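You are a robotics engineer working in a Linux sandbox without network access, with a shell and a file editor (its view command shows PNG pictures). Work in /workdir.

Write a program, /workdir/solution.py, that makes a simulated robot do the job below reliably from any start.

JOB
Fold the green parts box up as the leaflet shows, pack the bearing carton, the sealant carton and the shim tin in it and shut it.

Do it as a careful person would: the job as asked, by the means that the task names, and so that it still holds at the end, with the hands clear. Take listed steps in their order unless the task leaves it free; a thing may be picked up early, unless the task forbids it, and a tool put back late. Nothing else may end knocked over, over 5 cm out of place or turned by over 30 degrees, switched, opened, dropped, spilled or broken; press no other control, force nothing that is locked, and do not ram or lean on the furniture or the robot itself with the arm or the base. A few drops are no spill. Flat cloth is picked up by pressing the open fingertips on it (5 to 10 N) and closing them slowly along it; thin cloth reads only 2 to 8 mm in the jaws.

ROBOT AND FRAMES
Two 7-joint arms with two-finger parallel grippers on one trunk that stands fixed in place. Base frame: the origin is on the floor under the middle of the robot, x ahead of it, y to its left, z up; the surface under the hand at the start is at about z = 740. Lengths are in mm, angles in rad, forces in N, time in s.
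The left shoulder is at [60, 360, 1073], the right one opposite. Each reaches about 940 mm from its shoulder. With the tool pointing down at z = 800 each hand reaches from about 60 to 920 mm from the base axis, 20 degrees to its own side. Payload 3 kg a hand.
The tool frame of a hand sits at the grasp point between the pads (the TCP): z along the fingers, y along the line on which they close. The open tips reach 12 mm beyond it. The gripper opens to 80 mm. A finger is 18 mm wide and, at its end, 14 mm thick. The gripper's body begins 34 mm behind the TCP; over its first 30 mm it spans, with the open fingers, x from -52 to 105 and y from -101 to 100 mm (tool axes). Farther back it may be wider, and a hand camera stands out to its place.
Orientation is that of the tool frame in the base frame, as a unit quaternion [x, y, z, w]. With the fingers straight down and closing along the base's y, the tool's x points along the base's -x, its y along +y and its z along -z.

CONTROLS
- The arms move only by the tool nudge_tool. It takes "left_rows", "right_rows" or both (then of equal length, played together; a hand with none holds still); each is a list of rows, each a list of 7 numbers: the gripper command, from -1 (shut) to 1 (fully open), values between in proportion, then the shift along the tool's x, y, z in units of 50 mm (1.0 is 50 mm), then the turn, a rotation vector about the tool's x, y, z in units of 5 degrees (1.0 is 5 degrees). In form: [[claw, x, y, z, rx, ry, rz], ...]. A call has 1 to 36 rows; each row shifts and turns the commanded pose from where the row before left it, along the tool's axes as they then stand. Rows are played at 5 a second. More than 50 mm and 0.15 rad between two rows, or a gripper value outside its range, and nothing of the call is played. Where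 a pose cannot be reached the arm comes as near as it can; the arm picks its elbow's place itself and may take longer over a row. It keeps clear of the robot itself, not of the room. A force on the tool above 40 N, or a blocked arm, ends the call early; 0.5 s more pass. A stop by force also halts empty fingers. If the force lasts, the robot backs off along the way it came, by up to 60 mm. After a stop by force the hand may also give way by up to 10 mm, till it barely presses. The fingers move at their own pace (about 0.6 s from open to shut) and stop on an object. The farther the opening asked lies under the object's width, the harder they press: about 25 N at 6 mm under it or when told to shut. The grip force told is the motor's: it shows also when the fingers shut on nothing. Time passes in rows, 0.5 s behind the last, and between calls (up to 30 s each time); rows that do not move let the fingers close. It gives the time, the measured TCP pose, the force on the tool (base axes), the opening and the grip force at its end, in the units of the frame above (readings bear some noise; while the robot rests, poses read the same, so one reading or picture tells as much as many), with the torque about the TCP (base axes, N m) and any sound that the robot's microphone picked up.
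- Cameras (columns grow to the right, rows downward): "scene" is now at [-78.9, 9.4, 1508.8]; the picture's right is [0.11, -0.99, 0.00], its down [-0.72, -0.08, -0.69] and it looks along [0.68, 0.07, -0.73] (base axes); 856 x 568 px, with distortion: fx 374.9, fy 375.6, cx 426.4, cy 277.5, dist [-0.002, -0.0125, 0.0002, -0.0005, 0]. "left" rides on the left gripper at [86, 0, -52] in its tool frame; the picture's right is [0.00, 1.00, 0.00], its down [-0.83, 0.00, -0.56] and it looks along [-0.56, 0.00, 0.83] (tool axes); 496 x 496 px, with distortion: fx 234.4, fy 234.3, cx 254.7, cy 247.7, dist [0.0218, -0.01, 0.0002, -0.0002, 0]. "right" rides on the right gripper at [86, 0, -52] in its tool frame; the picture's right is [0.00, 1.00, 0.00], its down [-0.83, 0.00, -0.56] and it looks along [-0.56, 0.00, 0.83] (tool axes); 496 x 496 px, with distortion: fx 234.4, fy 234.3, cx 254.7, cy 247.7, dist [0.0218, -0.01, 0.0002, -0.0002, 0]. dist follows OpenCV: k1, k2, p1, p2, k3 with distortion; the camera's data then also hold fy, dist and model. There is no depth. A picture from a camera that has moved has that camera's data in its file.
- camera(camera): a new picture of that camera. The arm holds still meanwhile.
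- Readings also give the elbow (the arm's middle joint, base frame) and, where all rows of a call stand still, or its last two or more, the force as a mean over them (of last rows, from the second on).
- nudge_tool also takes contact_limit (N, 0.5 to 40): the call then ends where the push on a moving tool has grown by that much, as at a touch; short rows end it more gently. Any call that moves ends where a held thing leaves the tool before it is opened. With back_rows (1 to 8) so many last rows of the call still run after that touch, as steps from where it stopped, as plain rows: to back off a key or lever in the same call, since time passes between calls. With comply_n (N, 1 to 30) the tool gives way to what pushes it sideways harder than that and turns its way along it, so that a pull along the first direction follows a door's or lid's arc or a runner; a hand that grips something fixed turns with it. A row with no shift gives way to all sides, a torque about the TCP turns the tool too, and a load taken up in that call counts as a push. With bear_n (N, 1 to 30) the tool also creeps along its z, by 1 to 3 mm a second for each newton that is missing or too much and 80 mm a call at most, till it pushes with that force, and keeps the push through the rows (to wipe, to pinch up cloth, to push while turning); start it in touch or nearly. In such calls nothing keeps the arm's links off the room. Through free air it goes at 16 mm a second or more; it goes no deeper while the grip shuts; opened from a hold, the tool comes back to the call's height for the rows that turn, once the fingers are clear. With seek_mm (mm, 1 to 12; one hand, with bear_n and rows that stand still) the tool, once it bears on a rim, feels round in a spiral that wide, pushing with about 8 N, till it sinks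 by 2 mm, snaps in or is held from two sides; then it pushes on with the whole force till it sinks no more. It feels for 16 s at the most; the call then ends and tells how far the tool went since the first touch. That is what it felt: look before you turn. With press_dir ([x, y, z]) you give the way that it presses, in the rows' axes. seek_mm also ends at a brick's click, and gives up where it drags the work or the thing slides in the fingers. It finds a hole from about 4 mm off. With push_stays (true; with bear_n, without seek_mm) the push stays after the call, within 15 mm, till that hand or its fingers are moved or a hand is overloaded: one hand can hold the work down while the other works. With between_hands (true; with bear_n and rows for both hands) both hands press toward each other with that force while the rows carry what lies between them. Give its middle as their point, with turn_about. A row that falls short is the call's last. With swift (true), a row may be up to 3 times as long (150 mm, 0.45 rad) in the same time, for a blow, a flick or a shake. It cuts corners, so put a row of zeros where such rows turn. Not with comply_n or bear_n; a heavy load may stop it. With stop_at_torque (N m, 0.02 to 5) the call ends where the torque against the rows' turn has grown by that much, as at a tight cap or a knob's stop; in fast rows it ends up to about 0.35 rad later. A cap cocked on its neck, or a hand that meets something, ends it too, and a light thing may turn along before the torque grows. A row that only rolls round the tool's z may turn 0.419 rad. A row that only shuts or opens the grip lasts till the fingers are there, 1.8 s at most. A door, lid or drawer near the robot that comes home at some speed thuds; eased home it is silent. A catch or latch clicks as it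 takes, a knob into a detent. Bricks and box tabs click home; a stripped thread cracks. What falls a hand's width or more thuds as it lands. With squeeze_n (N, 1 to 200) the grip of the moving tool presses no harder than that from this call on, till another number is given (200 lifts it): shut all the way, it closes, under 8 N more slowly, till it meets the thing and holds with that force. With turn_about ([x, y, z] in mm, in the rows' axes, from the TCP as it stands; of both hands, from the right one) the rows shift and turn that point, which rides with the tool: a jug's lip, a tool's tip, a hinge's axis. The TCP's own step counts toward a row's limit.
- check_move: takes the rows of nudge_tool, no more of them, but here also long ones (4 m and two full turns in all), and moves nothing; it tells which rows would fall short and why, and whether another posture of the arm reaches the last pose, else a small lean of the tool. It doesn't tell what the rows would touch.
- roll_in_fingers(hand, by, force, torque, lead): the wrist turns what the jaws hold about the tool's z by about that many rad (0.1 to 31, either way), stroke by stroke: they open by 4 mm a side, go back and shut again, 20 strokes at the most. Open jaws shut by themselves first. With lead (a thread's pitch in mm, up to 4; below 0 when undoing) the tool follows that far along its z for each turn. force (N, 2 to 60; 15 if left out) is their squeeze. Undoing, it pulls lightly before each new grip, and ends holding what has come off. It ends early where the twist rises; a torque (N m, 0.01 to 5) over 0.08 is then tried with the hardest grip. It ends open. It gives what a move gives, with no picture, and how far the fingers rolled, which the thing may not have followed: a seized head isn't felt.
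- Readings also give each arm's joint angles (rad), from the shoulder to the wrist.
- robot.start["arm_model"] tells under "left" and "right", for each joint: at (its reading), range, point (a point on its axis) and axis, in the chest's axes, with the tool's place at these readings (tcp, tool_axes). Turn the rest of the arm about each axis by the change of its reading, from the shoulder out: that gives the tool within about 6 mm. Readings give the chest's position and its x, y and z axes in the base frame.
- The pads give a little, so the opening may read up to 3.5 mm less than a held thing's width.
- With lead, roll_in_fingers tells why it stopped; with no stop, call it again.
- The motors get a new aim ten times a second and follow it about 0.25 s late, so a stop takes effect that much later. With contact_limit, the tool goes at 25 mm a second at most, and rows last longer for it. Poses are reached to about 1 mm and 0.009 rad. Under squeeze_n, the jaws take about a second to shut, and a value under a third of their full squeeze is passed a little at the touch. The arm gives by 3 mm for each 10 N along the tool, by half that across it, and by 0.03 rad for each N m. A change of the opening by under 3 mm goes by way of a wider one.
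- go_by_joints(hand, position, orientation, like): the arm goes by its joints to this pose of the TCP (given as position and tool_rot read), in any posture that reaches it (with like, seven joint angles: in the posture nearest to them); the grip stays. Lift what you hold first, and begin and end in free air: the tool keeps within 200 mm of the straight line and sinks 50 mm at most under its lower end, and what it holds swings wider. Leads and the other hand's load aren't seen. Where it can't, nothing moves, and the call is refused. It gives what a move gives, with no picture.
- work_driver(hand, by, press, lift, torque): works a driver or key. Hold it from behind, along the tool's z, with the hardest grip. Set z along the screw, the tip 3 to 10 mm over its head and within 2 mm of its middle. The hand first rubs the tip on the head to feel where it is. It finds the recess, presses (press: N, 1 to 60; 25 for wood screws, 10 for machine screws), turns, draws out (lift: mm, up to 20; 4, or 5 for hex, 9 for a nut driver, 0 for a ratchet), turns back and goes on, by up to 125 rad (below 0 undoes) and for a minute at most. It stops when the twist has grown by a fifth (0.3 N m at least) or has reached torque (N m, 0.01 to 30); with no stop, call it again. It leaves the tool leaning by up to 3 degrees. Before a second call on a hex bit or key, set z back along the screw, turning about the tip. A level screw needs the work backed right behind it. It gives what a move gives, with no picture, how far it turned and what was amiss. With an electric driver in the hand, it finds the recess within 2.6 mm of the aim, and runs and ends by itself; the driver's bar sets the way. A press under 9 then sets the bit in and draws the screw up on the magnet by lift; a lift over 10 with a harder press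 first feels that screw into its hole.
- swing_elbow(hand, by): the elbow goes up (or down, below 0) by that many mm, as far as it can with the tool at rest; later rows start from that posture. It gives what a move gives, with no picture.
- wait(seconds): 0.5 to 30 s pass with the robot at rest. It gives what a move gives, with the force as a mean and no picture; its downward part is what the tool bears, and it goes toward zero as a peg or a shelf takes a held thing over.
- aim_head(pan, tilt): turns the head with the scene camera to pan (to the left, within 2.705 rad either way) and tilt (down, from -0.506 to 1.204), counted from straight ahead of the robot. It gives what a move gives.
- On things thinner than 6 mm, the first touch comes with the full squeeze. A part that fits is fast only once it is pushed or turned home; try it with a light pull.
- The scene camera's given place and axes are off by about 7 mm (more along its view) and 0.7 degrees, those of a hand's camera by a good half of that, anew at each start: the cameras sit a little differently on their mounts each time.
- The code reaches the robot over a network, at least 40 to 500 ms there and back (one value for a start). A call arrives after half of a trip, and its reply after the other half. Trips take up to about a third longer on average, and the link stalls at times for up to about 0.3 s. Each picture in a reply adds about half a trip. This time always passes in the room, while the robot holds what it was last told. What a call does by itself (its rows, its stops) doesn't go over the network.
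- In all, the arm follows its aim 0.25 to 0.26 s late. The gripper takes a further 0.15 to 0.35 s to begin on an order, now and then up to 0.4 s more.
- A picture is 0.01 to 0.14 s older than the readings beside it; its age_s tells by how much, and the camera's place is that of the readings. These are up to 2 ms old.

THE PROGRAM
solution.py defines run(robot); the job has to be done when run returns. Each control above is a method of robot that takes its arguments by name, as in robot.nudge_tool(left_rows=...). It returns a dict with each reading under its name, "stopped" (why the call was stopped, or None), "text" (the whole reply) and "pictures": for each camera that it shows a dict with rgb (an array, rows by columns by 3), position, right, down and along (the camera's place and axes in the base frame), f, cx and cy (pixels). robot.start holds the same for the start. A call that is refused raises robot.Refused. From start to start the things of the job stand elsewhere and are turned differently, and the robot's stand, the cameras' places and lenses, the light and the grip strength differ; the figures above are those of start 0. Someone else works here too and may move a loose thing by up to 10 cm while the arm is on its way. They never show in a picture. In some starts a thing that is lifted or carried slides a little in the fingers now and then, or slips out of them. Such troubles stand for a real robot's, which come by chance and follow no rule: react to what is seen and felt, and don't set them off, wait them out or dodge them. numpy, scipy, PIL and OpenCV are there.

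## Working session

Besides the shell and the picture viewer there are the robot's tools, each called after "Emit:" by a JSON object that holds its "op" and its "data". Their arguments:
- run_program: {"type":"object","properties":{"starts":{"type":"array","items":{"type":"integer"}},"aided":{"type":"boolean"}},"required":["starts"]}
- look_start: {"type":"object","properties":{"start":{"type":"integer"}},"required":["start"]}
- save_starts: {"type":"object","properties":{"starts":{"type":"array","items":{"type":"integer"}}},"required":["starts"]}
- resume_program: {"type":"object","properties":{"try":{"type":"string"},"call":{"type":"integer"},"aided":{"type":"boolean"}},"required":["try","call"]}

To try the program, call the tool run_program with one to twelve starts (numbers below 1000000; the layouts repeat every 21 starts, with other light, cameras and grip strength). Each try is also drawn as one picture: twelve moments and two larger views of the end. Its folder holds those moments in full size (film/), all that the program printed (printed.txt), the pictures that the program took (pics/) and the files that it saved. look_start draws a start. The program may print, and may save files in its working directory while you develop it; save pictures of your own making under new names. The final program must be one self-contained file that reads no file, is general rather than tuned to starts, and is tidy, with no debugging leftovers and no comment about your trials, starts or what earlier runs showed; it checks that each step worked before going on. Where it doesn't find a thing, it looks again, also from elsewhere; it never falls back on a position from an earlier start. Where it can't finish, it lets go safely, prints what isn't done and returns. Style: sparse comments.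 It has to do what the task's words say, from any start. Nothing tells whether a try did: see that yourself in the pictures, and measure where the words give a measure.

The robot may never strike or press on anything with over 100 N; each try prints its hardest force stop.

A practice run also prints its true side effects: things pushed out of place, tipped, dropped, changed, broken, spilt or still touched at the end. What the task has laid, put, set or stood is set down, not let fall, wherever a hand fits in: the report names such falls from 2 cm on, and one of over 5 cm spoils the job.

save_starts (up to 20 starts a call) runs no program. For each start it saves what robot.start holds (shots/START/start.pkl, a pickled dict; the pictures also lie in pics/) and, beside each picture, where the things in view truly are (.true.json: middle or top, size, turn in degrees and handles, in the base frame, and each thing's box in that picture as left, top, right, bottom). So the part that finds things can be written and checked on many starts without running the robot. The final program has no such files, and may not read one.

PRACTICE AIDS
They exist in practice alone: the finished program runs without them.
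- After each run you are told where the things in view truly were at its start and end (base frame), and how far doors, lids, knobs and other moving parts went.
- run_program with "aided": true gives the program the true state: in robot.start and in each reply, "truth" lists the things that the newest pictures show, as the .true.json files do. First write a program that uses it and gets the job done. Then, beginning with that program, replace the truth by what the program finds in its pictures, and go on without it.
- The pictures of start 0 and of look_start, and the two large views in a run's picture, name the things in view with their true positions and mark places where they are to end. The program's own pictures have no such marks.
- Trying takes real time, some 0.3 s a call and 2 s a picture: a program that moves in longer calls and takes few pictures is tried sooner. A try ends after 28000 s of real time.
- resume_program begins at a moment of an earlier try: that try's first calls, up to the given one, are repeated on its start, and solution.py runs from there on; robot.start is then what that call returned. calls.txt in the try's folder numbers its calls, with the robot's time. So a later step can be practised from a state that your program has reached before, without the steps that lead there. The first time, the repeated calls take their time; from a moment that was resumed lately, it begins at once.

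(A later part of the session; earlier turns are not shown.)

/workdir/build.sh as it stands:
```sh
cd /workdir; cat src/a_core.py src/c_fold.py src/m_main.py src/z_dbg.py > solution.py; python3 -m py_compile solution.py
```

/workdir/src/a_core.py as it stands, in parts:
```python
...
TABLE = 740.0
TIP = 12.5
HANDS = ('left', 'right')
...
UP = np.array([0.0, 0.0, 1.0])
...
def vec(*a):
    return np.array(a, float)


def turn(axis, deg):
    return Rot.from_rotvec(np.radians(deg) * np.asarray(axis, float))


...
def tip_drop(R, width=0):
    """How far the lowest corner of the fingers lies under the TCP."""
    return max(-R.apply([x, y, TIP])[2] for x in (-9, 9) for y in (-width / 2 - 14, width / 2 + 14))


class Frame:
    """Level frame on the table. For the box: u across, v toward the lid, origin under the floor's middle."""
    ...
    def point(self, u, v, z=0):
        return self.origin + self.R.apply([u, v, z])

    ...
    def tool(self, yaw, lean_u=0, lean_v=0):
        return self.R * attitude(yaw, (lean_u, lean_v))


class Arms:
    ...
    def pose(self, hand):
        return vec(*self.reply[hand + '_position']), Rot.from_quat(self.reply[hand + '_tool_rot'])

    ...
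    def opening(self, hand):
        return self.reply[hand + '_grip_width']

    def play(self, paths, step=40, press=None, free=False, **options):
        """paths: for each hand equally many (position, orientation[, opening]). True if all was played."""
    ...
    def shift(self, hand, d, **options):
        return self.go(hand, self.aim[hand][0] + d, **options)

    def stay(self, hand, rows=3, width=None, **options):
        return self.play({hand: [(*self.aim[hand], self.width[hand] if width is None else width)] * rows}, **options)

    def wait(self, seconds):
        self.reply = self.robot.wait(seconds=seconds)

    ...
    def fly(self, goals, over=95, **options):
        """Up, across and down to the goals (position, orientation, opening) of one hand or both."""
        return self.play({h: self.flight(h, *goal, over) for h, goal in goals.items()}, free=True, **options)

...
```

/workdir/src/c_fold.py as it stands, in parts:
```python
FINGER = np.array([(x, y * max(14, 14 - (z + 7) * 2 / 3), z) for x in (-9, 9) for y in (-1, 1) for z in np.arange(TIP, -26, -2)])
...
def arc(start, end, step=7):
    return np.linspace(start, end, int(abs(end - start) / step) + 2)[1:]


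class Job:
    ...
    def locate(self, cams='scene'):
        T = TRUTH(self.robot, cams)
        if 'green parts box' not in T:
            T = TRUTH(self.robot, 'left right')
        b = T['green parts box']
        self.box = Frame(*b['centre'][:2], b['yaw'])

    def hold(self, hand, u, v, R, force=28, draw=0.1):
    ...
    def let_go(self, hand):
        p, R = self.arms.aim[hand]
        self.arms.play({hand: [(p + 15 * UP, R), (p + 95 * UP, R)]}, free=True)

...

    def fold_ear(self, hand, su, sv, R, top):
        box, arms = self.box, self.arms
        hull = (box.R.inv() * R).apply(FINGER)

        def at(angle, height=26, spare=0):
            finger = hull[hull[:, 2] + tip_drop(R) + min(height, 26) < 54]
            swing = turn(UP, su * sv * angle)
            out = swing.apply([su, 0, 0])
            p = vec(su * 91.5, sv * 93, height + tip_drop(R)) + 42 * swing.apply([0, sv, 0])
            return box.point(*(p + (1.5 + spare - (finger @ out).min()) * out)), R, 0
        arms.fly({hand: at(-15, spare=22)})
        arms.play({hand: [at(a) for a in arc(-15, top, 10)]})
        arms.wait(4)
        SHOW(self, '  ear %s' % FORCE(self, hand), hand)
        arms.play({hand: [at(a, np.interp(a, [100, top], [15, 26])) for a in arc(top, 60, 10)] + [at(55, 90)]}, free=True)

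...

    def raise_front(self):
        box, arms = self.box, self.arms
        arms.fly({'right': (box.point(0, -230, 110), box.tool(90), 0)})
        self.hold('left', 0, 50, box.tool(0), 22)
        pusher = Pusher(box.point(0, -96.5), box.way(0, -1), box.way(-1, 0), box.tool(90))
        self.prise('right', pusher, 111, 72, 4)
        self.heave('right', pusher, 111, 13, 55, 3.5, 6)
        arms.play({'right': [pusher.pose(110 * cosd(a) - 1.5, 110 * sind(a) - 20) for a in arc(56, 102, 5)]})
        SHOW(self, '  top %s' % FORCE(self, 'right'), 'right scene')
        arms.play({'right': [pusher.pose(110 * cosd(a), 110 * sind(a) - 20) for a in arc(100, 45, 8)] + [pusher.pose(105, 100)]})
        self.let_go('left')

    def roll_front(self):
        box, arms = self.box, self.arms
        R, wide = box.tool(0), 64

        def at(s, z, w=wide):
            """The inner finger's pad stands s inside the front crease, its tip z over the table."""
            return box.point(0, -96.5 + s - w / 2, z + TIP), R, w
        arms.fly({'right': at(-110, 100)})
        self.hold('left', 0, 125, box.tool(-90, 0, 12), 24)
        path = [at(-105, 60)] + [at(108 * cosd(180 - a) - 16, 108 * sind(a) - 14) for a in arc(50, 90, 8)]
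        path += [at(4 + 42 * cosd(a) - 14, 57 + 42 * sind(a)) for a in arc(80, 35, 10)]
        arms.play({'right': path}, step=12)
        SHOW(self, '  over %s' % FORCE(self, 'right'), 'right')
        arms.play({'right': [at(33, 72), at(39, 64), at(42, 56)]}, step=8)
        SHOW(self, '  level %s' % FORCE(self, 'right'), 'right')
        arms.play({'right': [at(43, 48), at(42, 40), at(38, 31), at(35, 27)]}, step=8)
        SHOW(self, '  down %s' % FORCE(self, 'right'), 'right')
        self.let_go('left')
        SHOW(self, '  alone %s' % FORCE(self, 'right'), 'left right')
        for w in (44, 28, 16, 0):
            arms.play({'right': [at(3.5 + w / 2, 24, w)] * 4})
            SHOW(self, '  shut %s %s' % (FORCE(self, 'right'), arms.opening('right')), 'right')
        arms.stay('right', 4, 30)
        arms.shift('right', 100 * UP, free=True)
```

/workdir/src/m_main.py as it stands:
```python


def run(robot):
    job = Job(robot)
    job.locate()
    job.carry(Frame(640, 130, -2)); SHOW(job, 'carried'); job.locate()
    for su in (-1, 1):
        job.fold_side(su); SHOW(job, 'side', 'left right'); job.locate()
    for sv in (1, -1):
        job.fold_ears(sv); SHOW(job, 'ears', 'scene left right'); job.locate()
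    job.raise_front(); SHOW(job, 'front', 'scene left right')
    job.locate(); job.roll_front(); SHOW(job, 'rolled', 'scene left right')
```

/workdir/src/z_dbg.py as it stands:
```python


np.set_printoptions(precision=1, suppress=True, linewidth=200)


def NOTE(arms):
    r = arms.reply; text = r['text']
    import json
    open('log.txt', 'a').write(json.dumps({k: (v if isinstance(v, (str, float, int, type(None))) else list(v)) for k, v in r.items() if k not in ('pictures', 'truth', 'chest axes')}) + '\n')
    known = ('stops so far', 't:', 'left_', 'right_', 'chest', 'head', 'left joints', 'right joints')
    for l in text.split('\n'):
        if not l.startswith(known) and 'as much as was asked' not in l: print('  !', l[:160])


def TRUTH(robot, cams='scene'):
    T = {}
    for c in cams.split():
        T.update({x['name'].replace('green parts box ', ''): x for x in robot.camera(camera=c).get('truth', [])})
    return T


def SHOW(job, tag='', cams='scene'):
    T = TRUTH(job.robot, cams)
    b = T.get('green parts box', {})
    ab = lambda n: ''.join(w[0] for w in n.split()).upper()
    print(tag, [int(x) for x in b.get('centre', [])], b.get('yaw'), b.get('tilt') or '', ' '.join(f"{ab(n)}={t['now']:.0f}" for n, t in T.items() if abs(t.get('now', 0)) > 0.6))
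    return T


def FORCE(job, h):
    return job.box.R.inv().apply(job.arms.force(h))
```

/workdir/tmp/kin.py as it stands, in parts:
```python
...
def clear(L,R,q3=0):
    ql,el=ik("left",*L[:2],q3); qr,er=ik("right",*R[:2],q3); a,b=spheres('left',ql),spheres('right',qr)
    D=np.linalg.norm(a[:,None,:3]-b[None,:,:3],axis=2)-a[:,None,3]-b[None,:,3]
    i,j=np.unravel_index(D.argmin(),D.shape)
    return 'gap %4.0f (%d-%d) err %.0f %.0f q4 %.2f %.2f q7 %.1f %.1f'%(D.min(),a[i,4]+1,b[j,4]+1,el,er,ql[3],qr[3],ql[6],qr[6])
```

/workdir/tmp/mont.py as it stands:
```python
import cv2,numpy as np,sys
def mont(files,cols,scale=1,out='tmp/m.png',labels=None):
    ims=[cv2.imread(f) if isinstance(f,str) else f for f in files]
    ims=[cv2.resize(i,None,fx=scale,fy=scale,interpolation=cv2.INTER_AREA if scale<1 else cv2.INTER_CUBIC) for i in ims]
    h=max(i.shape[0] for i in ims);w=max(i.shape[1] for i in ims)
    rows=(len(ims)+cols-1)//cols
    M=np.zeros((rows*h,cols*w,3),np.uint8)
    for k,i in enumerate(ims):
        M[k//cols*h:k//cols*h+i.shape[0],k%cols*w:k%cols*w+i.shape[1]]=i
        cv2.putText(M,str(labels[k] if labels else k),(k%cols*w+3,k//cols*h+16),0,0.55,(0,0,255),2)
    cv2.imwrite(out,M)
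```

View /workdir/runs/023_start10/film.png

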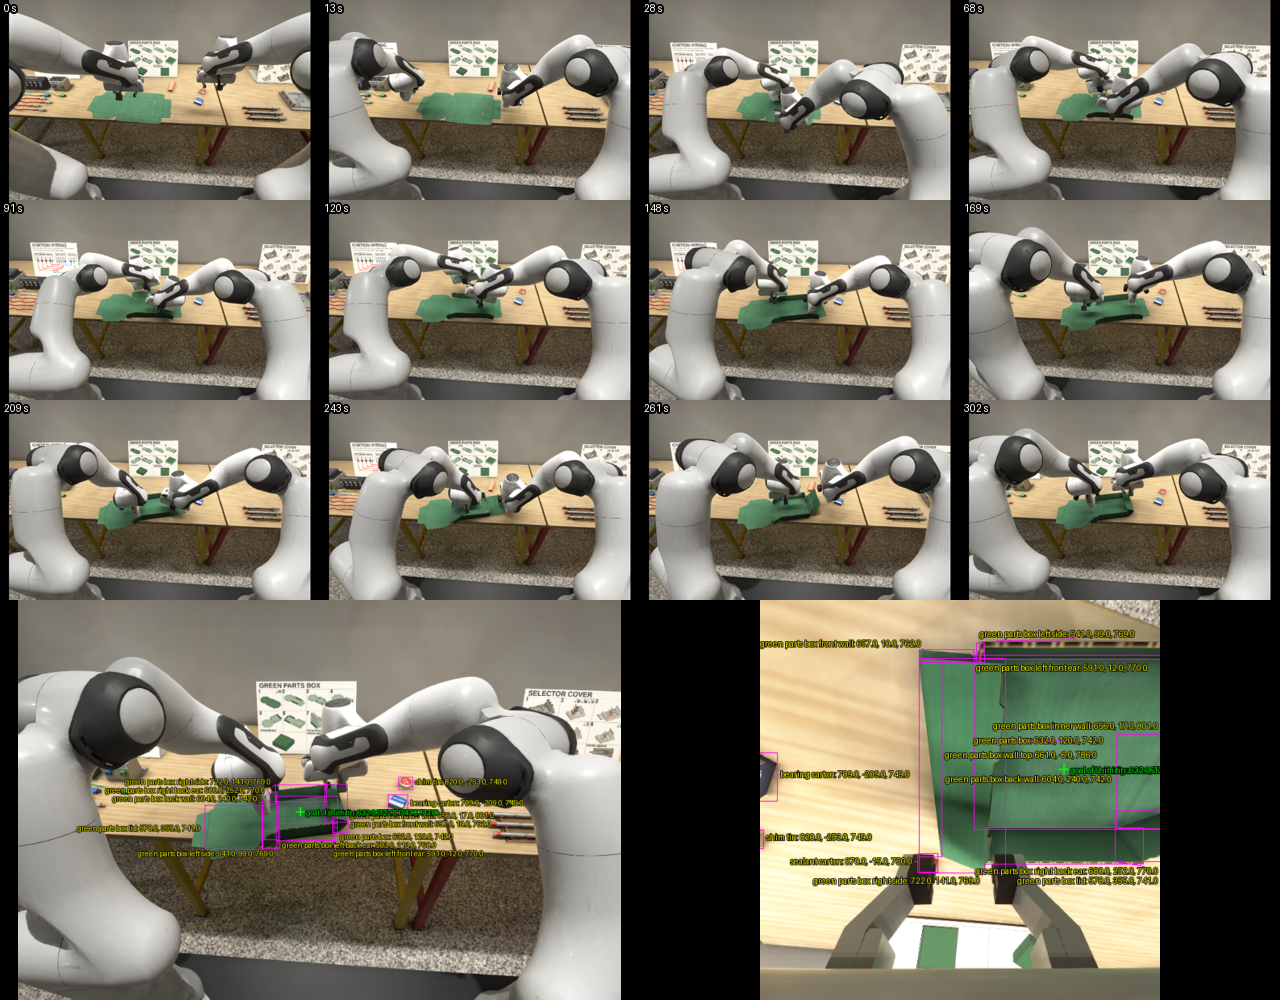

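```bash
cd /workdir; cat > tmp/k1.py <<'E'
import sys; sys.path.insert(0,'tmp')
from kin import clear
exec(open('src/a_core.py').read())
b=Frame(640,130,2)
H=(b.point(0,125,17),b.tool(-90,0,12))
for yaw in (0,180,150):
  for u,v,l in((125,-135,(-12,-20)),(91,-145,(-12,-20)),(50,-100,(-12,-20)),(50,-60,(-12,-20)),(-125,-135,(0,-20)),(-50,-60,(0,-20))):
    print(yaw,u,v,clear(H,(b.point(u,v,30),b.tool(yaw,*l))))
H=(b.point(0,-175,17),b.tool(90,0,-10))
for u,v in((125,135),(50,60),(-125,135),(-50,60)):
    print(u,v,clear((b.point(u,v,30),b.tool(0,0,20)),H))
E
python3 tmp/k1.py
```

```text
0 125 -135 gap   99 (5-5) err 0 0 q4 -2.05 -1.27 q7 -1.0 0.8
0 91 -145 gap   96 (5-5) err 0 0 q4 -2.05 -1.47 q7 -1.0 0.7
0 50 -100 gap   54 (5-5) err 0 0 q4 -2.05 -1.57 q7 -1.0 0.8
0 50 -60 gap   26 (5-5) err 0 0 q4 -2.05 -1.47 q7 -1.0 0.9
0 -125 -135 gap  111 (5-5) err 0 0 q4 -2.05 -2.12 q7 -1.0 0.5
0 -50 -60 gap   40 (5-5) err 0 0 q4 -2.05 -1.75 q7 -1.0 0.8
180 125 -135 gap   99 (5-5) err 0 0 q4 -2.05 -1.27 q7 -1.0 -2.3
180 91 -145 gap   96 (5-5) err 0 0 q4 -2.05 -1.47 q7 -1.0 -2.4
180 50 -100 gap   54 (5-5) err 0 0 q4 -2.05 -1.57 q7 -1.0 -2.4
180 50 -60 gap   26 (5-5) err 0 0 q4 -2.05 -1.47 q7 -1.0 -2.2
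180 -125 -135 gap  111 (5-5) err 0 0 q4 -2.05 -2.12 q7 -1.0 -2.6
180 -50 -60 gap   40 (5-5) err 0 0 q4 -2.05 -1.75 q7 -1.0 -2.3
150 125 -135 gap   99 (5-5) err 0 0 q4 -2.05 -1.27 q7 -1.0 -1.8
150 91 -145 gap   96 (5-5) err 0 0 q4 -2.05 -1.47 q7 -1.0 -1.9
150 50 -100 gap   54 (5-5) err 0 0 q4 -2.05 -1.57 q7 -1.0 -1.8
150 50 -60 gap   26 (5-5) err 0 0 q4 -2.05 -1.47 q7 -1.0 -1.7
150 -125 -135 gap  111 (5-5) err 0 0 q4 -2.05 -2.12 q7 -1.0 -2.1
150 -50 -60 gap   40 (5-5) err 0 0 q4 -2.05 -1.75 q7 -1.0 -1.8
125 135 gap  194 (5-5) err 0 0 q4 -1.51 -1.75 q7 0.5 -0.6
50 60 gap   94 (5-5) err 0 0 q4 -1.81 -1.75 q7 0.5 -0.6
-125 135 gap  137 (5-5) err 0 0 q4 -2.43 -1.75 q7 0.0 -0.6
-50 60 gap   67 (5-5) err 0 0 q4 -2.16 -1.75 q7 0.3 -0.6
```

```bash
cd /workdir; python3 - <<'E'
s=open('src/c_fold.py').read()
a=s.index("    def fold_ear(self"); b=s.index("    def raise_front(self")
s=s[:a]+'''    def fold_ear(self, hand, su, sv, top):
        box, arms = self.box, self.arms
        R = box.tool(0, 0, sv * 20)
        hull = (box.R.inv() * R).apply(FINGER)

        def at(angle, height, spare=0):
            finger = hull[hull[:, 2] + tip_drop(R) + min(height, 18) < 54]
            swing = turn(UP, su * sv * angle)
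            out = swing.apply([su, 0, 0])
            p = vec(su * 91.5, sv * 93, height + tip_drop(R)) + 42 * swing.apply([0, sv, 0])
            return box.point(*(p + (1.5 + spare - (finger @ out).min()) * out)), R, 0
        arms.fly({hand: at(-15, 14, 22)})
        arms.play({hand: [at(a, np.interp(a, [20, 100], [14, 18])) for a in arc(-15, top, 10)]}, contact_limit=10)
        arms.wait(4)
        SHOW(self, '  ear %s' % FORCE(self, hand), hand)
        arms.play({hand: [at(a, np.interp(a, [110, top], [14, 18])) for a in arc(top, 60, 10)] + [at(55, 90)]}, free=True)

    def fold_ears(self, sv):
        box = self.box
        hand, other = HANDS if sv > 0 else HANDS[::-1]
        self.arms.fly({hand: (box.point(0, sv * 150, 120), box.tool(0, 0, sv * 20), 0)})
        self.hold(other, 0, -180 if sv > 0 else 135, box.tool(sv * 90, 0, -sv * 10), 24)
        for su in (1, -1):
            self.fold_ear(hand, su, sv, 146)
        self.let_go(other)

'''+s[b:]
s=s.replace("""        for w in (44, 28, 16, 0):
            arms.play({'right': [at(3.5 + w / 2, 24, w)] * 4})
            SHOW(self, '  shut %s %s' % (FORCE(self, 'right'), arms.opening('right')), 'right')
""","""        for w in (44, 28, 16, 0):
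            arms.play({'right': [at(3.5 + w / 2, 24, w)] * 4})
            SHOW(self, '  shut %s %s' % (FORCE(self, 'right'), arms.opening('right')), 'right')
        for z in (21, 18, 15):
            arms.play({'right': [at(3.5, z, 0)]}, step=1)
            SHOW(self, '  press %s %s' % (FORCE(self, 'right'), arms.opening('right')), 'right')
""")
open('src/c_fold.py','w').write(s)
E
sh build.sh
```

```text
(no output)
```

Emit:
{"op": "run_program", "data": {"starts": [10], "aided": true}}

```text
start 10: the program ran to its end; ended at 328 s after 145 calls; force stops 0; side effects: none; picture: runs/024_start10/film.png
truly, at the start (base frame, mm): green parts box middle [645.0, 199.0, 741.0], turned -2.0 degrees; bearing carton middle [709.0, -209.0, 749.0], turned -118.0 degrees; green parts box inside top [645.0, 200.0, 743.0], turned -2.0 degrees; sealant carton middle [870.0, -15.0, 750.0], turned 166.0 degrees; shim tin middle [820.0, -253.0, 749.0], turned -165.0 degrees; green parts box left side middle [527.0, 203.0, 741.0], turned to -0.0 degrees (shut 90.0, open 0.0); green parts box left back ear middle [532.0, 325.0, 741.0], turned to 0.0 degrees (shut 90.0, open 0.0); green parts box left front ear middle [523.0, 81.0, 741.0], turned to -0.0 degrees (shut 90.0, open 0.0); green parts box back wall middle [650.0, 322.0, 741.0], turned to -0.0 degrees (shut 90.0, open 0.0); green parts box front wall middle [641.0, 76.0, 741.0], turned to -0.0 degrees (shut 90.0, open 0.0); green parts box left lid wing middle [546.0, 447.0, 741.0], turned to 0.0 degrees (shut 90.0, open 0.0); green parts box wall top middle [640.0, 46.0, 741.0], turned to -0.0 degrees (shut 90.0, open 0.0); green parts box inner wall middle [639.0, 16.0, 741.0], turned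 to -0.0 degrees (shut 90.0, open 0.0); green parts box lid middle [654.0, 440.0, 741.0], turned to 0.0 degrees (shut 90.0, open 0.0); green parts box right side middle [763.0, 195.0, 741.0], turned to 0.0 degrees (shut 90.0, open 0.0); green parts box right back ear middle [768.0, 317.0, 741.0], turned to 0.0 degrees (shut 90.0, open 0.0)
truly, at the end (base frame, mm): green parts box middle [639.0, 137.0, 741.0], turned 3.0 degrees; bearing carton middle [709.0, -209.0, 749.0], turned -118.0 degrees; green parts box inside top [639.0, 139.0, 743.0], turned 3.0 degrees; sealant carton middle [870.0, -15.0, 750.0], turned 166.0 degrees; shim tin middle [820.0, -253.0, 749.0], turned -165.0 degrees; green parts box inner wall middle [644.0, 30.0, 801.0], turned to 70.6 degrees (shut 90.0, open 0.0); green parts box wall top middle [646.0, 7.0, 787.0], turned to 32.5 degrees (shut 90.0, open 0.0); green parts box left back ear middle [570.0, 230.0, 769.0], turned to 83.1 degrees (shut 90.0, open 0.0); green parts box back wall middle [632.0, 260.0, 742.0], turned to 0.1 degrees (shut 90.0, open 0.0); green parts box right back ear middle [697.0, 237.0, 769.0], turned to 83.4 degrees (shut 90.0, open 0.0); green parts box front wall middle [645.0, 24.0, 762.0], turned to 51.5 degrees (shut 90.0, open 0.0); green parts box right front ear middle [707.0, 45.0, 769.0], turned to 85.3 degrees (shut 90.0, open 0.0); green parts box left front ear middle [580.0, 38.0, 769.0], turned to 85.3 degrees (shut 90.0, open 0.0); green parts box lid middle [626.0, 378.0, 742.0], turned to -0.1 degrees (shut 90.0, open 0.0); green parts box left side middle [546.0, 132.0, 768.0], turned to 87.5 degrees (shut 90.0, open 0.0); green parts box right side middle [731.0, 142.0, 768.0], turned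 to 87.4 degrees (shut 90.0, open 0.0)
truly, parts that move: green parts box left side turns from 90 (shut) to 0 (open) degrees: -0 at the start, -0 to 147 on the way, 87.5 at the end; green parts box left back ear turns from 90 (shut) to 0 (open) degrees: 0 at the start, -28.3 to 144.9 on the way, 83.1 at the end; green parts box left front ear turns from 90 (shut) to 0 (open) degrees: -0 at the start, -28.3 to 143.6 on the way, 85.3 at the end; green parts box back wall turns from 90 (shut) to 0 (open) degrees: -0 at the start, -0.5 to 1.2 on the way, 0.1 at the end; green parts box front wall turns from 90 (shut) to 0 (open) degrees: -0 at the start, -0 to 91.6 on the way, 51.5 at the end; green parts box left lid wing turns from 90 (shut) to 0 (open) degrees: 0 at the start, 0 to 0 on the way, 0 at the end; green parts box wall top turns from 90 (shut) to 0 (open) degrees: -0 at the start, -0.4 to 59.5 on the way, 32.5 at the end; green parts box inner wall turns from 90 (shut) to 0 (open) degrees: -0 at the start, -0 to 122 on the way, 70.6 at the end
LBE=-13
  top [-0.3 -2.3 12.9] [640, 129, 741] 3.0  RS=147 RBE=-28 LS=87 LFE=-13 RFE=-28 LBE=-13
side [639, 128, 741] 3.0  RS=87 LS=87 LFE=-13 RBE=-13 RFE=-13 LBE=-13
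  hold [-4.  -0.9 23.5]
  ear [-0.9 -0.1 -0.3] [639, 128, 742] 3.0  RBE=145 RS=87 RFE=-13 LFE=-13 LS=87 LBE=-13
  ear [ 0.4 -0.4  0.6] [640, 128, 742] 3.0  LBE=144 LS=88 RFE=-13 LFE=-13 RBE=84 RS=85
ears [640, 128, 742] 3.0  LBE=84 LFE=-13 RFE=-13 LS=85 RBE=84
  hold [-5.8  2.  25.4]
  ear [0.3 0.3 0.6] [640, 128, 741] 3.0  RFE=145 LBE=84 RBE=84 RS=85
  ear [0.2 0.2 1.1] [640, 128, 741] 3.0  LFE=144 LBE=84 RBE=84 LS=88 RFE=84
ears [640, 128, 742] 3.0  LFE=84 LBE=84 RBE=84 RFE=84 LS=85 RS=84
  hold [-4.9  0.7 22.2]
  prise [ 0.4 -1.2 -1. ] [-1.6 -2.6  0.8]
  rest [640, 128, 741] 3.0  LBE=84 RBE=84 FW=8 LS=85 RS=84 LFE=84 RFE=84
  heave [ 1.1 -2.1  0.4] [  1.1 -15.7  -0.4] [640, 129, 741] 3.0  IW=8 WT=9 LBE=84 RBE=84 FW=36 LS=85 RS=84 LFE=84 RFE=84
  top [1.7 0.3 3.1] [640, 129, 741] 3.0  IW=17 WT=36 FW=83 LBE=84 RBE=84 LFE=88 RFE=88 LS=84 RS=84
front [640, 129, 741] 3.0  IW=7 LBE=84 WT=17 RBE=84 LS=84 RS=84 FW=41 LFE=84 RFE=84
  hold [-5.9 -0.2 25.4]
  over [-0.1 -3.   1.2] [640, 129, 743] 3.0 1 BW=1 WT=40 IW=17 FW=91 LBE=84 RBE=84 RFE=100 LFE=100 RS=83 LS=83
  level [ 0.9 -5.1  4.8] [640, 129, 741] 3.0  WT=56 IW=31 FW=92 LBE=84 RBE=84 RFE=102 LFE=102 RS=83 LS=83
  down [0.  2.2 5.8] [640, 129, 741] 3.0  WT=45 FW=90 IW=85 RFE=92 LFE=92 LBE=84 RBE=84 RS=84 LS=84
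  alone [0.1 1.9 1.6] [640, 127, 741] 3.0  WT=49 FW=88 IW=85 RFE=89 LFE=89 LBE=84 RBE=84 RS=85 LS=85
  shut [0.4 0.9 2.7] 44.1 [640, 118, 741] 3.0  IW=88 FW=88 WT=49 RFE=89 LFE=89 LBE=84 RBE=84 RS=85 LS=85
  shut [-0.  -0.9  2.5] 28.9 [640, 119, 741] 3.0  IW=98 FW=90 WT=49 RFE=91 LFE=91 LBE=84 RBE=84 RS=86 LS=86
  ! stopped in row 4 (right hand): the held thing left the tool; the commanded pose is now the measured one
  shut [-0.8  0.9  0.4] 14.7 [639, 125, 742] 3.0  IW=114 FW=90 WT=51 RFE=90 LFE=90 LBE=84 RBE=84 RS=88 LS=88
  shut [-1.1 -1.   3.3] 8.8 [639, 129, 742] 3.0  IW=122 FW=90 WT=58 RFE=90 LFE=90 LBE=83 RBE=84 RS=88 LS=88
  press [-1.5 -0.9  6.2] 8.8 [639, 129, 742] 3.0  IW=121 FW=90 WT=58 RFE=90 LFE=90 LBE=83 RBE=84 RS=88 LS=88
  press [-3.5 -1.4 13.6] 8.8 [640, 130, 742] 3.0  IW=120 FW=90 WT=59 RFE=90 LFE=90 LBE=83 RBE=84 RS=88 LS=88
  press [-6.6 -3.  17.6] 8.9 [640, 130, 742] 3.0  IW=120 FW=90 WT=60 RFE=90 LFE=90 LBE=83 RBE=84 RS=88 LS=88
rolled [639, 137, 741] 3.0  IW=71 WT=32 LBE=83 RBE=83 FW=52 RFE=85 LFE=85 LS=88 RS=87
```

```bash
cd /workdir; tail -32 runs/024_start10/calls.txt | tr '\n' ';'; python3 - <<'E'
import json
L=[json.loads(l) for l in open('runs/024_start10/log.txt')]
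for r in L[-14:]: print(r['t'],r['right_position'],r['right_grip_width'],r['right_grasp_force'],r['left_position'])
print(L[-3]['text'])
E
```

```text
114 283.2 s nudge_tool;115 287.2 s nudge_tool;116 288.7 s nudge_tool;117 291.3 s nudge_tool;118 296.8 s nudge_tool;119 297.1 s camera;120 299.3 s nudge_tool;121 299.7 s camera;122 302.1 s nudge_tool;123 302.5 s camera;124 304.1 s nudge_tool;125 304.4 s camera;126 305.0 s camera;127 306.9 s nudge_tool;128 307.2 s camera;129 309.4 s nudge_tool;130 309.8 s camera;131 312.8 s nudge_tool;132 313.1 s camera;133 314.9 s nudge_tool;134 315.3 s camera;135 316.9 s nudge_tool;136 317.2 s camera;137 318.8 s nudge_tool;138 319.1 s camera;139 320.8 s nudge_tool;140 321.1 s camera;141 324.2 s nudge_tool;142 325.9 s nudge_tool;143 326.2 s camera;144 326.8 s camera;145 327.3 s camera;291.3 [651.2, -108.6, 853.1] 63.4 0.1 [633.4, 253.9, 756.2]
296.8 [645.4, 23.9, 835.8] 63.2 0.1 [633.4, 253.9, 756.2]
299.3 [645.4, 41.7, 812.6] 63.1 0.0 [633.5, 254.0, 756.2]
302.1 [645.5, 38.1, 786.1] 63.7 1.0 [633.5, 254.0, 756.2]
304.1 [645.4, 36.8, 782.9] 63.6 0.5 [630.7, 254.8, 838.6]
306.9 [645.6, 35.9, 779.7] 44.1 0.4 [630.9, 254.6, 838.9]
309.4 [645.7, 35.0, 779.4] 28.9 4.1 [630.9, 254.6, 839.0]
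312.8 [644.8, 35.6, 778.3] 14.7 4.6 [630.9, 254.6, 838.9]
314.9 [645.3, 36.1, 778.1] 8.8 32.7 [630.8, 254.7, 839.0]
316.9 [645.5, 36.2, 777.9] 8.8 32.6 [630.7, 254.6, 839.1]
318.8 [646.0, 36.6, 777.9] 8.8 32.4 [630.6, 254.7, 839.2]
320.8 [646.4, 36.7, 777.9] 8.9 33.1 [630.5, 254.6, 839.3]
324.2 [646.4, 37.0, 778.4] 29.8 0.4 [630.9, 254.7, 838.9]
325.9 [644.2, 36.2, 868.9] 29.7 0.1 [630.8, 254.6, 839.0]
t: 320.8
left_position: [630.5, 254.6, 839.3]
left_tool_rot: [0.686, 0.72, -0.07, 0.075]
left_force: [0.4, 0.9, -1.0]
left_ft_torque: [0.0, -0.03, -0.01]
left_grip_width: 0.1
left_grasp_force: 27.6
left_joint angles: [-0.154, 0.466, 0.305, 2.135, 0.134, 0.527, -1.517]
left_elbow: [276.2, 367.6, 1319.4]
right_position: [646.4, 36.7, 777.9]
right_tool_rot: [-0.027, 1.0, 0.001, 0.003]
right_force: [-6.4, -3.3, 17.6]
right_ft_torque: [-0.11, -0.29, -0.08]
right_grip_width: 8.9
right_grasp_force: 33.1
right_joint angles: [0.499, 0.892, 0.115, 1.503, -0.133, 0.75, 0.614]
right_elbow: [317.6, -207.6, 1205.2]
right joints allow a turn about the tool's z of: [1.92, -4.712]
chest position: [-0.6, -0.2, 1073.0]
chest axes: [[1.0, 0.0, 0.0005], [0.0, 1.0, 0.0001], [-0.0005, -0.0001, 1.0]]
head pan, tilt: [0.073, 0.766]
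```

```bash
cd /workdir; cp src/m_main.py src/m_full.txt; cat > src/m_main.py <<'E'


def run(robot):
    job = Job(robot); arms = job.arms
    job.locate('left right'); box = job.box
    R = box.tool(0)
    at = lambda w, z: (box.point(0, -96.5 + 3.5, z + TIP), R, w)
    arms.play({'right': [at(44, 24)] * 3})
    arms.play({'right': [at(28, 22)] * 3})
    SHOW(job, '  28 %s %s' % (FORCE(job, 'right'), arms.opening('right')), 'right')
    arms.play({'right': [at(0, 18)] * 8}, squeeze_n=7)
    SHOW(job, '  shut %s %s %s' % (FORCE(job, 'right'), arms.opening('right'), arms.reply['right_grasp_force']), 'right')
    for z in (14, 11, 8, 5, 2):
        arms.play({'right': [at(0, z)]}, step=1)
        SHOW(job, '  press %s %s %s' % (arms.pose('right')[0][2] - TABLE - TIP, FORCE(job, 'right'), arms.opening('right')), 'right')
    arms.stay('right', 4, 30)
    arms.shift('right', 100 * UP, free=True)
    SHOW(job, 'rolled', 'left right')
E
sh build.sh
```

```text
(no output)
```

Emit:
{"op": "resume_program", "data": {"try": "024_start10", "call": 126, "aided": true}}

```text
start 10: the program ran to its end; ended at 322 s after 21 calls; force stops 0; side effects: spares front is still touched; spares inner is still touched; picture: runs/025_start10/film.png
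truly, at the start (base frame, mm): green parts box middle [645.0, 199.0, 741.0], turned -2.0 degrees; bearing carton middle [709.0, -209.0, 749.0], turned -118.0 degrees; green parts box inside top [645.0, 200.0, 743.0], turned -2.0 degrees; sealant carton middle [870.0, -15.0, 750.0], turned 166.0 degrees; shim tin middle [820.0, -253.0, 749.0], turned -165.0 degrees; green parts box left side middle [527.0, 203.0, 741.0], turned to -0.0 degrees (shut 90.0, open 0.0); green parts box left back ear middle [532.0, 325.0, 741.0], turned to 0.0 degrees (shut 90.0, open 0.0); green parts box left front ear middle [523.0, 81.0, 741.0], turned to -0.0 degrees (shut 90.0, open 0.0); green parts box back wall middle [650.0, 322.0, 741.0], turned to -0.0 degrees (shut 90.0, open 0.0); green parts box front wall middle [641.0, 76.0, 741.0], turned to -0.0 degrees (shut 90.0, open 0.0); green parts box left lid wing middle [546.0, 447.0, 741.0], turned to 0.0 degrees (shut 90.0, open 0.0); green parts box wall top middle [640.0, 46.0, 741.0], turned to -0.0 degrees (shut 90.0, open 0.0); green parts box inner wall middle [639.0, 16.0, 741.0], turned to -0.0 degrees (shut 90.0, open 0.0); green parts box lid middle [654.0, 440.0, 741.0], turned to 0.0 degrees (shut 90.0, open 0.0); green parts box right side middle [763.0, 195.0, 741.0], turned to 0.0 degrees (shut 90.0, open 0.0); green parts box right back ear middle [768.0, 317.0, 741.0], turned to 0.0 degrees (shut 90.0, open 0.0)
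truly, at the end (base frame, mm): green parts box middle [636.0, 109.0, 803.0], turned 3.0 degrees; bearing carton middle [709.0, -209.0, 749.0], turned -118.0 degrees; green parts box inside top [636.0, 111.0, 804.0], turned 3.0 degrees; sealant carton middle [870.0, -15.0, 750.0], turned 166.0 degrees; shim tin middle [820.0, -253.0, 749.0], turned -165.0 degrees; green parts box inner wall middle [640.0, 40.0, 856.0], turned to 102.4 degrees (shut 90.0, open 0.0); green parts box front wall middle [641.0, 20.0, 851.0], turned to 87.8 degrees (shut 90.0, open 0.0); green parts box wall top middle [641.0, 28.0, 879.0], turned to 46.8 degrees (shut 90.0, open 0.0); green parts box back wall middle [630.0, 230.0, 777.0], turned to 2.5 degrees (shut 90.0, open 0.0); green parts box right back ear middle [694.0, 213.0, 809.0], turned to 83.3 degrees (shut 90.0, open 0.0); green parts box left back ear middle [567.0, 207.0, 808.0], turned to 81.6 degrees (shut 90.0, open 0.0); green parts box lid middle [623.0, 346.0, 760.0], turned to 2.5 degrees (shut 90.0, open 0.0); green parts box right side middle [728.0, 120.0, 829.0], turned to 88.0 degrees (shut 90.0, open 0.0); green parts box left side middle [544.0, 110.0, 829.0], turned to 88.0 degrees (shut 90.0, open 0.0); green parts box right lid wing middle [731.0, 356.0, 759.0], turned to 0.1 degrees (shut 90.0, open 0.0); green parts box left lid wing middle [515.0, 344.0, 759.0], turned to 0.1 degrees (shut 90.0, open 0.0)
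truly, parts that move: green parts box left side turns from 90 (shut) to 0 (open) degrees: -0 at the start, -0 to 146.9 on the way, 88 at the end; green parts box left back ear turns from 90 (shut) to 0 (open) degrees: 0 at the start, -27.9 to 142.3 on the way, 81.6 at the end; green parts box left front ear turns from 90 (shut) to 0 (open) degrees: -0 at the start, -27.9 to 144.3 on the way, 89.4 at the end; green parts box back wall turns from 90 (shut) to 0 (open) degrees: -0 at the start, -0.6 to 2.5 on the way, 2.5 at the end; green parts box front wall turns from 90 (shut) to 0 (open) degrees: -0 at the start, -0 to 91.4 on the way, 87.8 at the end; green parts box left lid wing turns from 90 (shut) to 0 (open) degrees: 0 at the start, 0 to 0.1 on the way, 0.1 at the end; green parts box wall top turns from 90 (shut) to 0 (open) degrees: -0 at the start, -0.4 to 62.3 on the way, 46.8 at the end; green parts box inner wall turns from 90 (shut) to 0 (open) degrees: -0 at the start, -0 to 121.7 on the way, 102.4 at the end
  28 [ 0.4 -1.7  1.5] 28.4 [638, 116, 741] 3.0  IW=103 FW=89 WT=49 RFE=90 LFE=90 RBE=84 LBE=82 RS=86 LS=86
  shut [-0.3  0.1  1.2] 20.6 4.5 [637, 120, 741] 3.0  IW=112 FW=90 WT=52 RFE=90 LFE=90 RBE=84 LBE=82 RS=87 LS=87
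  press 16.299999999999955 [-1.3 -2.3  6.9] 11.0 [638, 124, 741] 3.0  FW=90 IW=121 WT=56 RFE=90 LFE=90 LBE=82 RBE=84 RS=88 LS=88
  press 14.100000000000023 [ 0.3 -0.7  6.4] 9.6 [638, 125, 741] 3.0  FW=90 IW=120 WT=59 RFE=90 LFE=90 LBE=82 RBE=83 RS=88 LS=88
  press 12.399999999999977 [-1.4 -2.2  9. ] 9.5 [638, 125, 741] 3.0  FW=90 IW=119 WT=60 RFE=90 LFE=90 LBE=82 RBE=83 RS=88 LS=88
  press 12.200000000000045 [-4.8 -3.8 15.3] 9.6 [638, 125, 741] 3.0  FW=90 IW=119 WT=60 RFE=90 LFE=90 LBE=82 RBE=83 RS=88 LS=88
  press 12.0 [-7.5 -3.4 20.5] 9.5 [638, 125, 742] 3.0  FW=90 IW=117 WT=62 RFE=90 LFE=90 LBE=82 RBE=83 RS=88 LS=88
rolled [636, 109, 803] 3.0 13 IW=102 FW=88 WT=47 RFE=89 LFE=89 BW=2 RBE=83 LBE=82 L=2 RS=88 LS=88
```

```bash
cd /workdir; ls runs/024_start10/pics | grep png | tr '\n' ' '; ls runs/025_start10/pics | grep png | tr '\n' ' '; python3 - <<'E'
import sys; sys.path.insert(0,'tmp')
from mont import mont
import cv2
a=cv2.imread('runs/020_start10/pics/083_right.png')
import glob
f=sorted(glob.glob('runs/025_start10/pics/*_right.png'))
b=cv2.imread(f[-2]); c=cv2.imread(sorted(glob.glob('runs/025_start10/pics/*_left.png'))[-1])
mont([cv2.resize(a[170:294,100:224],None,fx=4,fy=4,interpolation=cv2.INTER_CUBIC),b,c],3,1)
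E
```

```text
000_left.png 000_right.png 000_scene.png 001_scene.png 010_scene.png 011_scene.png 024_right.png 028_right.png 032_right.png 037_left.png 038_right.png 039_scene.png 052_left.png 056_left.png 060_left.png 065_left.png 066_right.png 067_scene.png 078_left.png 085_left.png 089_scene.png 090_left.png 091_right.png 092_scene.png 102_right.png 109_right.png 112_scene.png 113_left.png 114_right.png 115_scene.png 127_right.png 130_right.png 132_right.png 133_scene.png 136_scene.png 137_left.png 138_right.png 139_scene.png 146_right.png 148_right.png 150_right.png 152_left.png 153_right.png 155_right.png 157_right.png 160_right.png 162_right.png 164_right.png 166_right.png 168_right.png 171_scene.png 172_left.png 173_right.png 157_right.png 158_left.png 159_right.png 162_right.png 164_right.png 166_right.png 168_right.png 171_right.png 173_right.png 175_right.png 178_left.png 179_right.png 
```

View /workdir/tmp/m.png

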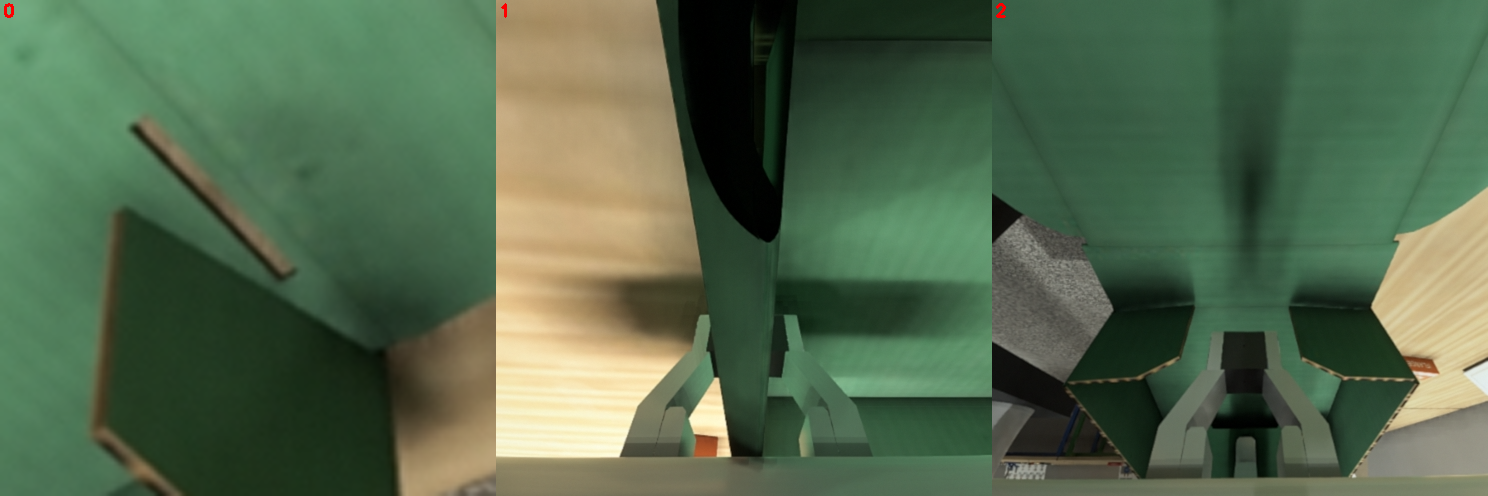

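```bash
cd /workdir; sed -i "s/{t\['now'\]:.0f}/{t['now']:.1f}/" src/z_dbg.py; cat > src/m_main.py <<'E'


def run(robot):
    job = Job(robot); arms = job.arms
    job.locate('left right'); box = job.box
    R = box.tool(0)
    at = lambda w, z: (box.point(0, -96.5 + 3.5, z + TIP), R, w)
    def show(tag):
        T = TRUTH(robot, 'right')
        print(tag, '%.1f' % (arms.pose('right')[0][2] - TABLE - TIP), FORCE(job, 'right'), arms.opening('right'), arms.reply['right_grasp_force'],
              [T[k]['now'] for k in ('front wall', 'wall top', 'inner wall', 'left side', 'left front ear') if k in T])
    arms.play({'right': [at(44, 24)] * 3})
    arms.play({'right': [at(28, 22)] * 3})
    arms.play({'right': [at(20, 18)] * 3}); show('20')
    arms.play({'right': [at(20, 9)]}, step=1); show('press')
    for w in (16, 12, 9, 6, 0):
        arms.play({'right': [at(w, 7)] * 5}); show(w)
    arms.play({'right': [at(0, -3)]}, step=1); show('hard')
    arms.play({'right': [at(0, 7)]}, step=1); show('soft')
    for w in (11, 14, 18):
        arms.play({'right': [at(w, 7)] * 5}); show(w)
    arms.stay('right', 5, 30)
    arms.shift('right', 100 * UP, free=True)
    SHOW(job, 'rolled', 'left right')
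E
sh build.sh
```

```text
(no output)
```

Emit:
{"op": "resume_program", "data": {"try": "024_start10", "call": 126, "aided": true}}

```text
start 10: the program ran to its end; ended at 342 s after 32 calls; force stops 0; side effects: spares front is still touched; spares inner is still touched; picture: runs/026_start10/film.png
truly, at the start (base frame, mm): green parts box middle [645.0, 199.0, 741.0], turned -2.0 degrees; bearing carton middle [709.0, -209.0, 749.0], turned -118.0 degrees; green parts box inside top [645.0, 200.0, 743.0], turned -2.0 degrees; sealant carton middle [870.0, -15.0, 750.0], turned 166.0 degrees; shim tin middle [820.0, -253.0, 749.0], turned -165.0 degrees; green parts box left side middle [527.0, 203.0, 741.0], turned to -0.0 degrees (shut 90.0, open 0.0); green parts box left back ear middle [532.0, 325.0, 741.0], turned to 0.0 degrees (shut 90.0, open 0.0); green parts box left front ear middle [523.0, 81.0, 741.0], turned to -0.0 degrees (shut 90.0, open 0.0); green parts box back wall middle [650.0, 322.0, 741.0], turned to -0.0 degrees (shut 90.0, open 0.0); green parts box front wall middle [641.0, 76.0, 741.0], turned to -0.0 degrees (shut 90.0, open 0.0); green parts box left lid wing middle [546.0, 447.0, 741.0], turned to 0.0 degrees (shut 90.0, open 0.0); green parts box wall top middle [640.0, 46.0, 741.0], turned to -0.0 degrees (shut 90.0, open 0.0); green parts box inner wall middle [639.0, 16.0, 741.0], turned to -0.0 degrees (shut 90.0, open 0.0); green parts box lid middle [654.0, 440.0, 741.0], turned to 0.0 degrees (shut 90.0, open 0.0); green parts box right side middle [763.0, 195.0, 741.0], turned to 0.0 degrees (shut 90.0, open 0.0); green parts box right back ear middle [768.0, 317.0, 741.0], turned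 to 0.0 degrees (shut 90.0, open 0.0)
truly, at the end (base frame, mm): green parts box middle [637.0, 108.0, 808.0], turned 3.0 degrees; bearing carton middle [709.0, -209.0, 749.0], turned -118.0 degrees; green parts box inside top [637.0, 110.0, 809.0], turned 3.0 degrees; sealant carton middle [870.0, -15.0, 750.0], turned 166.0 degrees; shim tin middle [820.0, -253.0, 749.0], turned -165.0 degrees; green parts box inner wall middle [640.0, 39.0, 861.0], turned to 103.2 degrees (shut 90.0, open 0.0); green parts box front wall middle [641.0, 19.0, 856.0], turned to 87.9 degrees (shut 90.0, open 0.0); green parts box wall top middle [641.0, 27.0, 884.0], turned to 46.3 degrees (shut 90.0, open 0.0); green parts box back wall middle [631.0, 229.0, 781.0], turned to 2.0 degrees (shut 90.0, open 0.0); green parts box right back ear middle [695.0, 212.0, 813.0], turned to 83.1 degrees (shut 90.0, open 0.0); green parts box left back ear middle [568.0, 206.0, 813.0], turned to 81.4 degrees (shut 90.0, open 0.0); green parts box lid middle [625.0, 345.0, 762.0], turned to 2.2 degrees (shut 90.0, open 0.0); green parts box right side middle [729.0, 119.0, 834.0], turned to 87.9 degrees (shut 90.0, open 0.0); green parts box left side middle [544.0, 110.0, 834.0], turned to 87.9 degrees (shut 90.0, open 0.0); green parts box right lid wing middle [732.0, 354.0, 762.0], turned to 0.1 degrees (shut 90.0, open 0.0); green parts box left lid wing middle [517.0, 343.0, 762.0], turned to 0.1 degrees (shut 90.0, open 0.0)
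truly, parts that move: green parts box left side turns from 90 (shut) to 0 (open) degrees: -0 at the start, -0 to 88 on the way, 87.9 at the end; green parts box left back ear turns from 90 (shut) to 0 (open) degrees: 0 at the start, 0 to 82.2 on the way, 81.4 at the end; green parts box left front ear turns from 90 (shut) to 0 (open) degrees: -0 at the start, -0 to 90 on the way, 89.4 at the end; green parts box back wall turns from 90 (shut) to 0 (open) degrees: -0 at the start, -0.5 to 2 on the way, 2 at the end; green parts box front wall turns from 90 (shut) to 0 (open) degrees: -0 at the start, -0 to 90.5 on the way, 87.9 at the end; green parts box left lid wing turns from 90 (shut) to 0 (open) degrees: 0 at the start, 0 to 0.1 on the way, 0.1 at the end; green parts box wall top turns from 90 (shut) to 0 (open) degrees: -0 at the start, -0 to 60.8 on the way, 46.3 at the end; green parts box inner wall turns from 90 (shut) to 0 (open) degrees: -0 at the start, -0 to 120.2 on the way, 103.2 at the end
  ! stopped in row 3 (right hand): the held thing left the tool; the commanded pose is now the measured one
20 18.9 [-0.6  0.1  0. ] 20.3 3.1 [89.4, 52.8, 110.5, 87.2, 89.6]
press 13.1 [-0.  -0.9  8. ] 20.3 2.7 [89.6, 51.9, 113.6, 87.4, 89.6]
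  ! stopped in row 4 (right hand): the held thing left the tool; the commanded pose is now the measured one
16 13.0 [-1.1  0.3  2.2] 15.9 1.3 [89.9, 53.6, 116.9, 87.8, 89.6]
12 12.6 [-0.1 -1.3 10.7] 12.1 2.0 [90.4, 57.1, 118.2, 87.8, 89.9]
9 12.5 [ 0.3 -0.4  9.8] 9.9 4.4 [90.4, 59.0, 119.3, 87.9, 90.0]
6 12.4 [-1.1 -1.4 11.2] 8.9 18.1 [90.5, 59.9, 119.6, 88.0, 90.0]
0 12.4 [-0.5 -1.4  9.5] 8.7 37.2 [90.5, 60.1, 119.4, 88.0, 90.0]
hard 12.3 [-10.   -7.7  30.4] 8.7 36.5 [90.5, 60.5, 119.1, 88.0, 90.0]
soft 12.2 [1.7 0.1 6.9] 8.7 36.8 [90.4, 60.8, 118.8, 88.0, 90.0]
11 12.7 [ 0.5 -0.6  1.8] 11.9 3.1 [90.4, 55.4, 120.1, 88.0, 89.9]
14 12.7 [0.3 0.1 2.8] 14.1 0.9 [90.1, 54.6, 118.2, 87.9, 89.7]
18 13.0 [0.9 0.3 2.4] 18.6 0.0 [89.7, 54.0, 115.0, 87.9, 89.6]
rolled [637, 108, 808] 3.0 13 IW=103.2 FW=87.9 WT=46.3 BW=2.0 RBE=83.1 LBE=81.4 L=2.2 RS=87.9 LS=87.9
```

```bash
cd /workdir; python3 - <<'E'
s=open('src/m_main.py').read()
a=s.index("    arms.play({'right': [at(20, 18)]")
s=s[:a]+'''    arms.play({'right': [at(20, 18)] * 3})
    arms.play({'right': [at(11, 16)] * 4}); arms.play({'right': [at(11, 16)] * 2}); show('11')
    for z in (9, 5, 2, -1, -4):
        arms.play({'right': [at(11, z)]}, step=1); show(z)
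        print([l for l in arms.reply['text'].split('\\n') if 'sound' in l or 'click' in l])
    arms.play({'right': [at(8, -3)] * 5}); show(8)
    arms.play({'right': [at(8, 12)]}, step=3); show(8)
    arms.stay('right', 5, 70)
    arms.shift('right', 100 * UP, free=True)
    SHOW(job, 'rolled', 'left right')
'''
open('src/m_main.py','w').write(s)
E
sh build.sh
```

```text
(no output)
```

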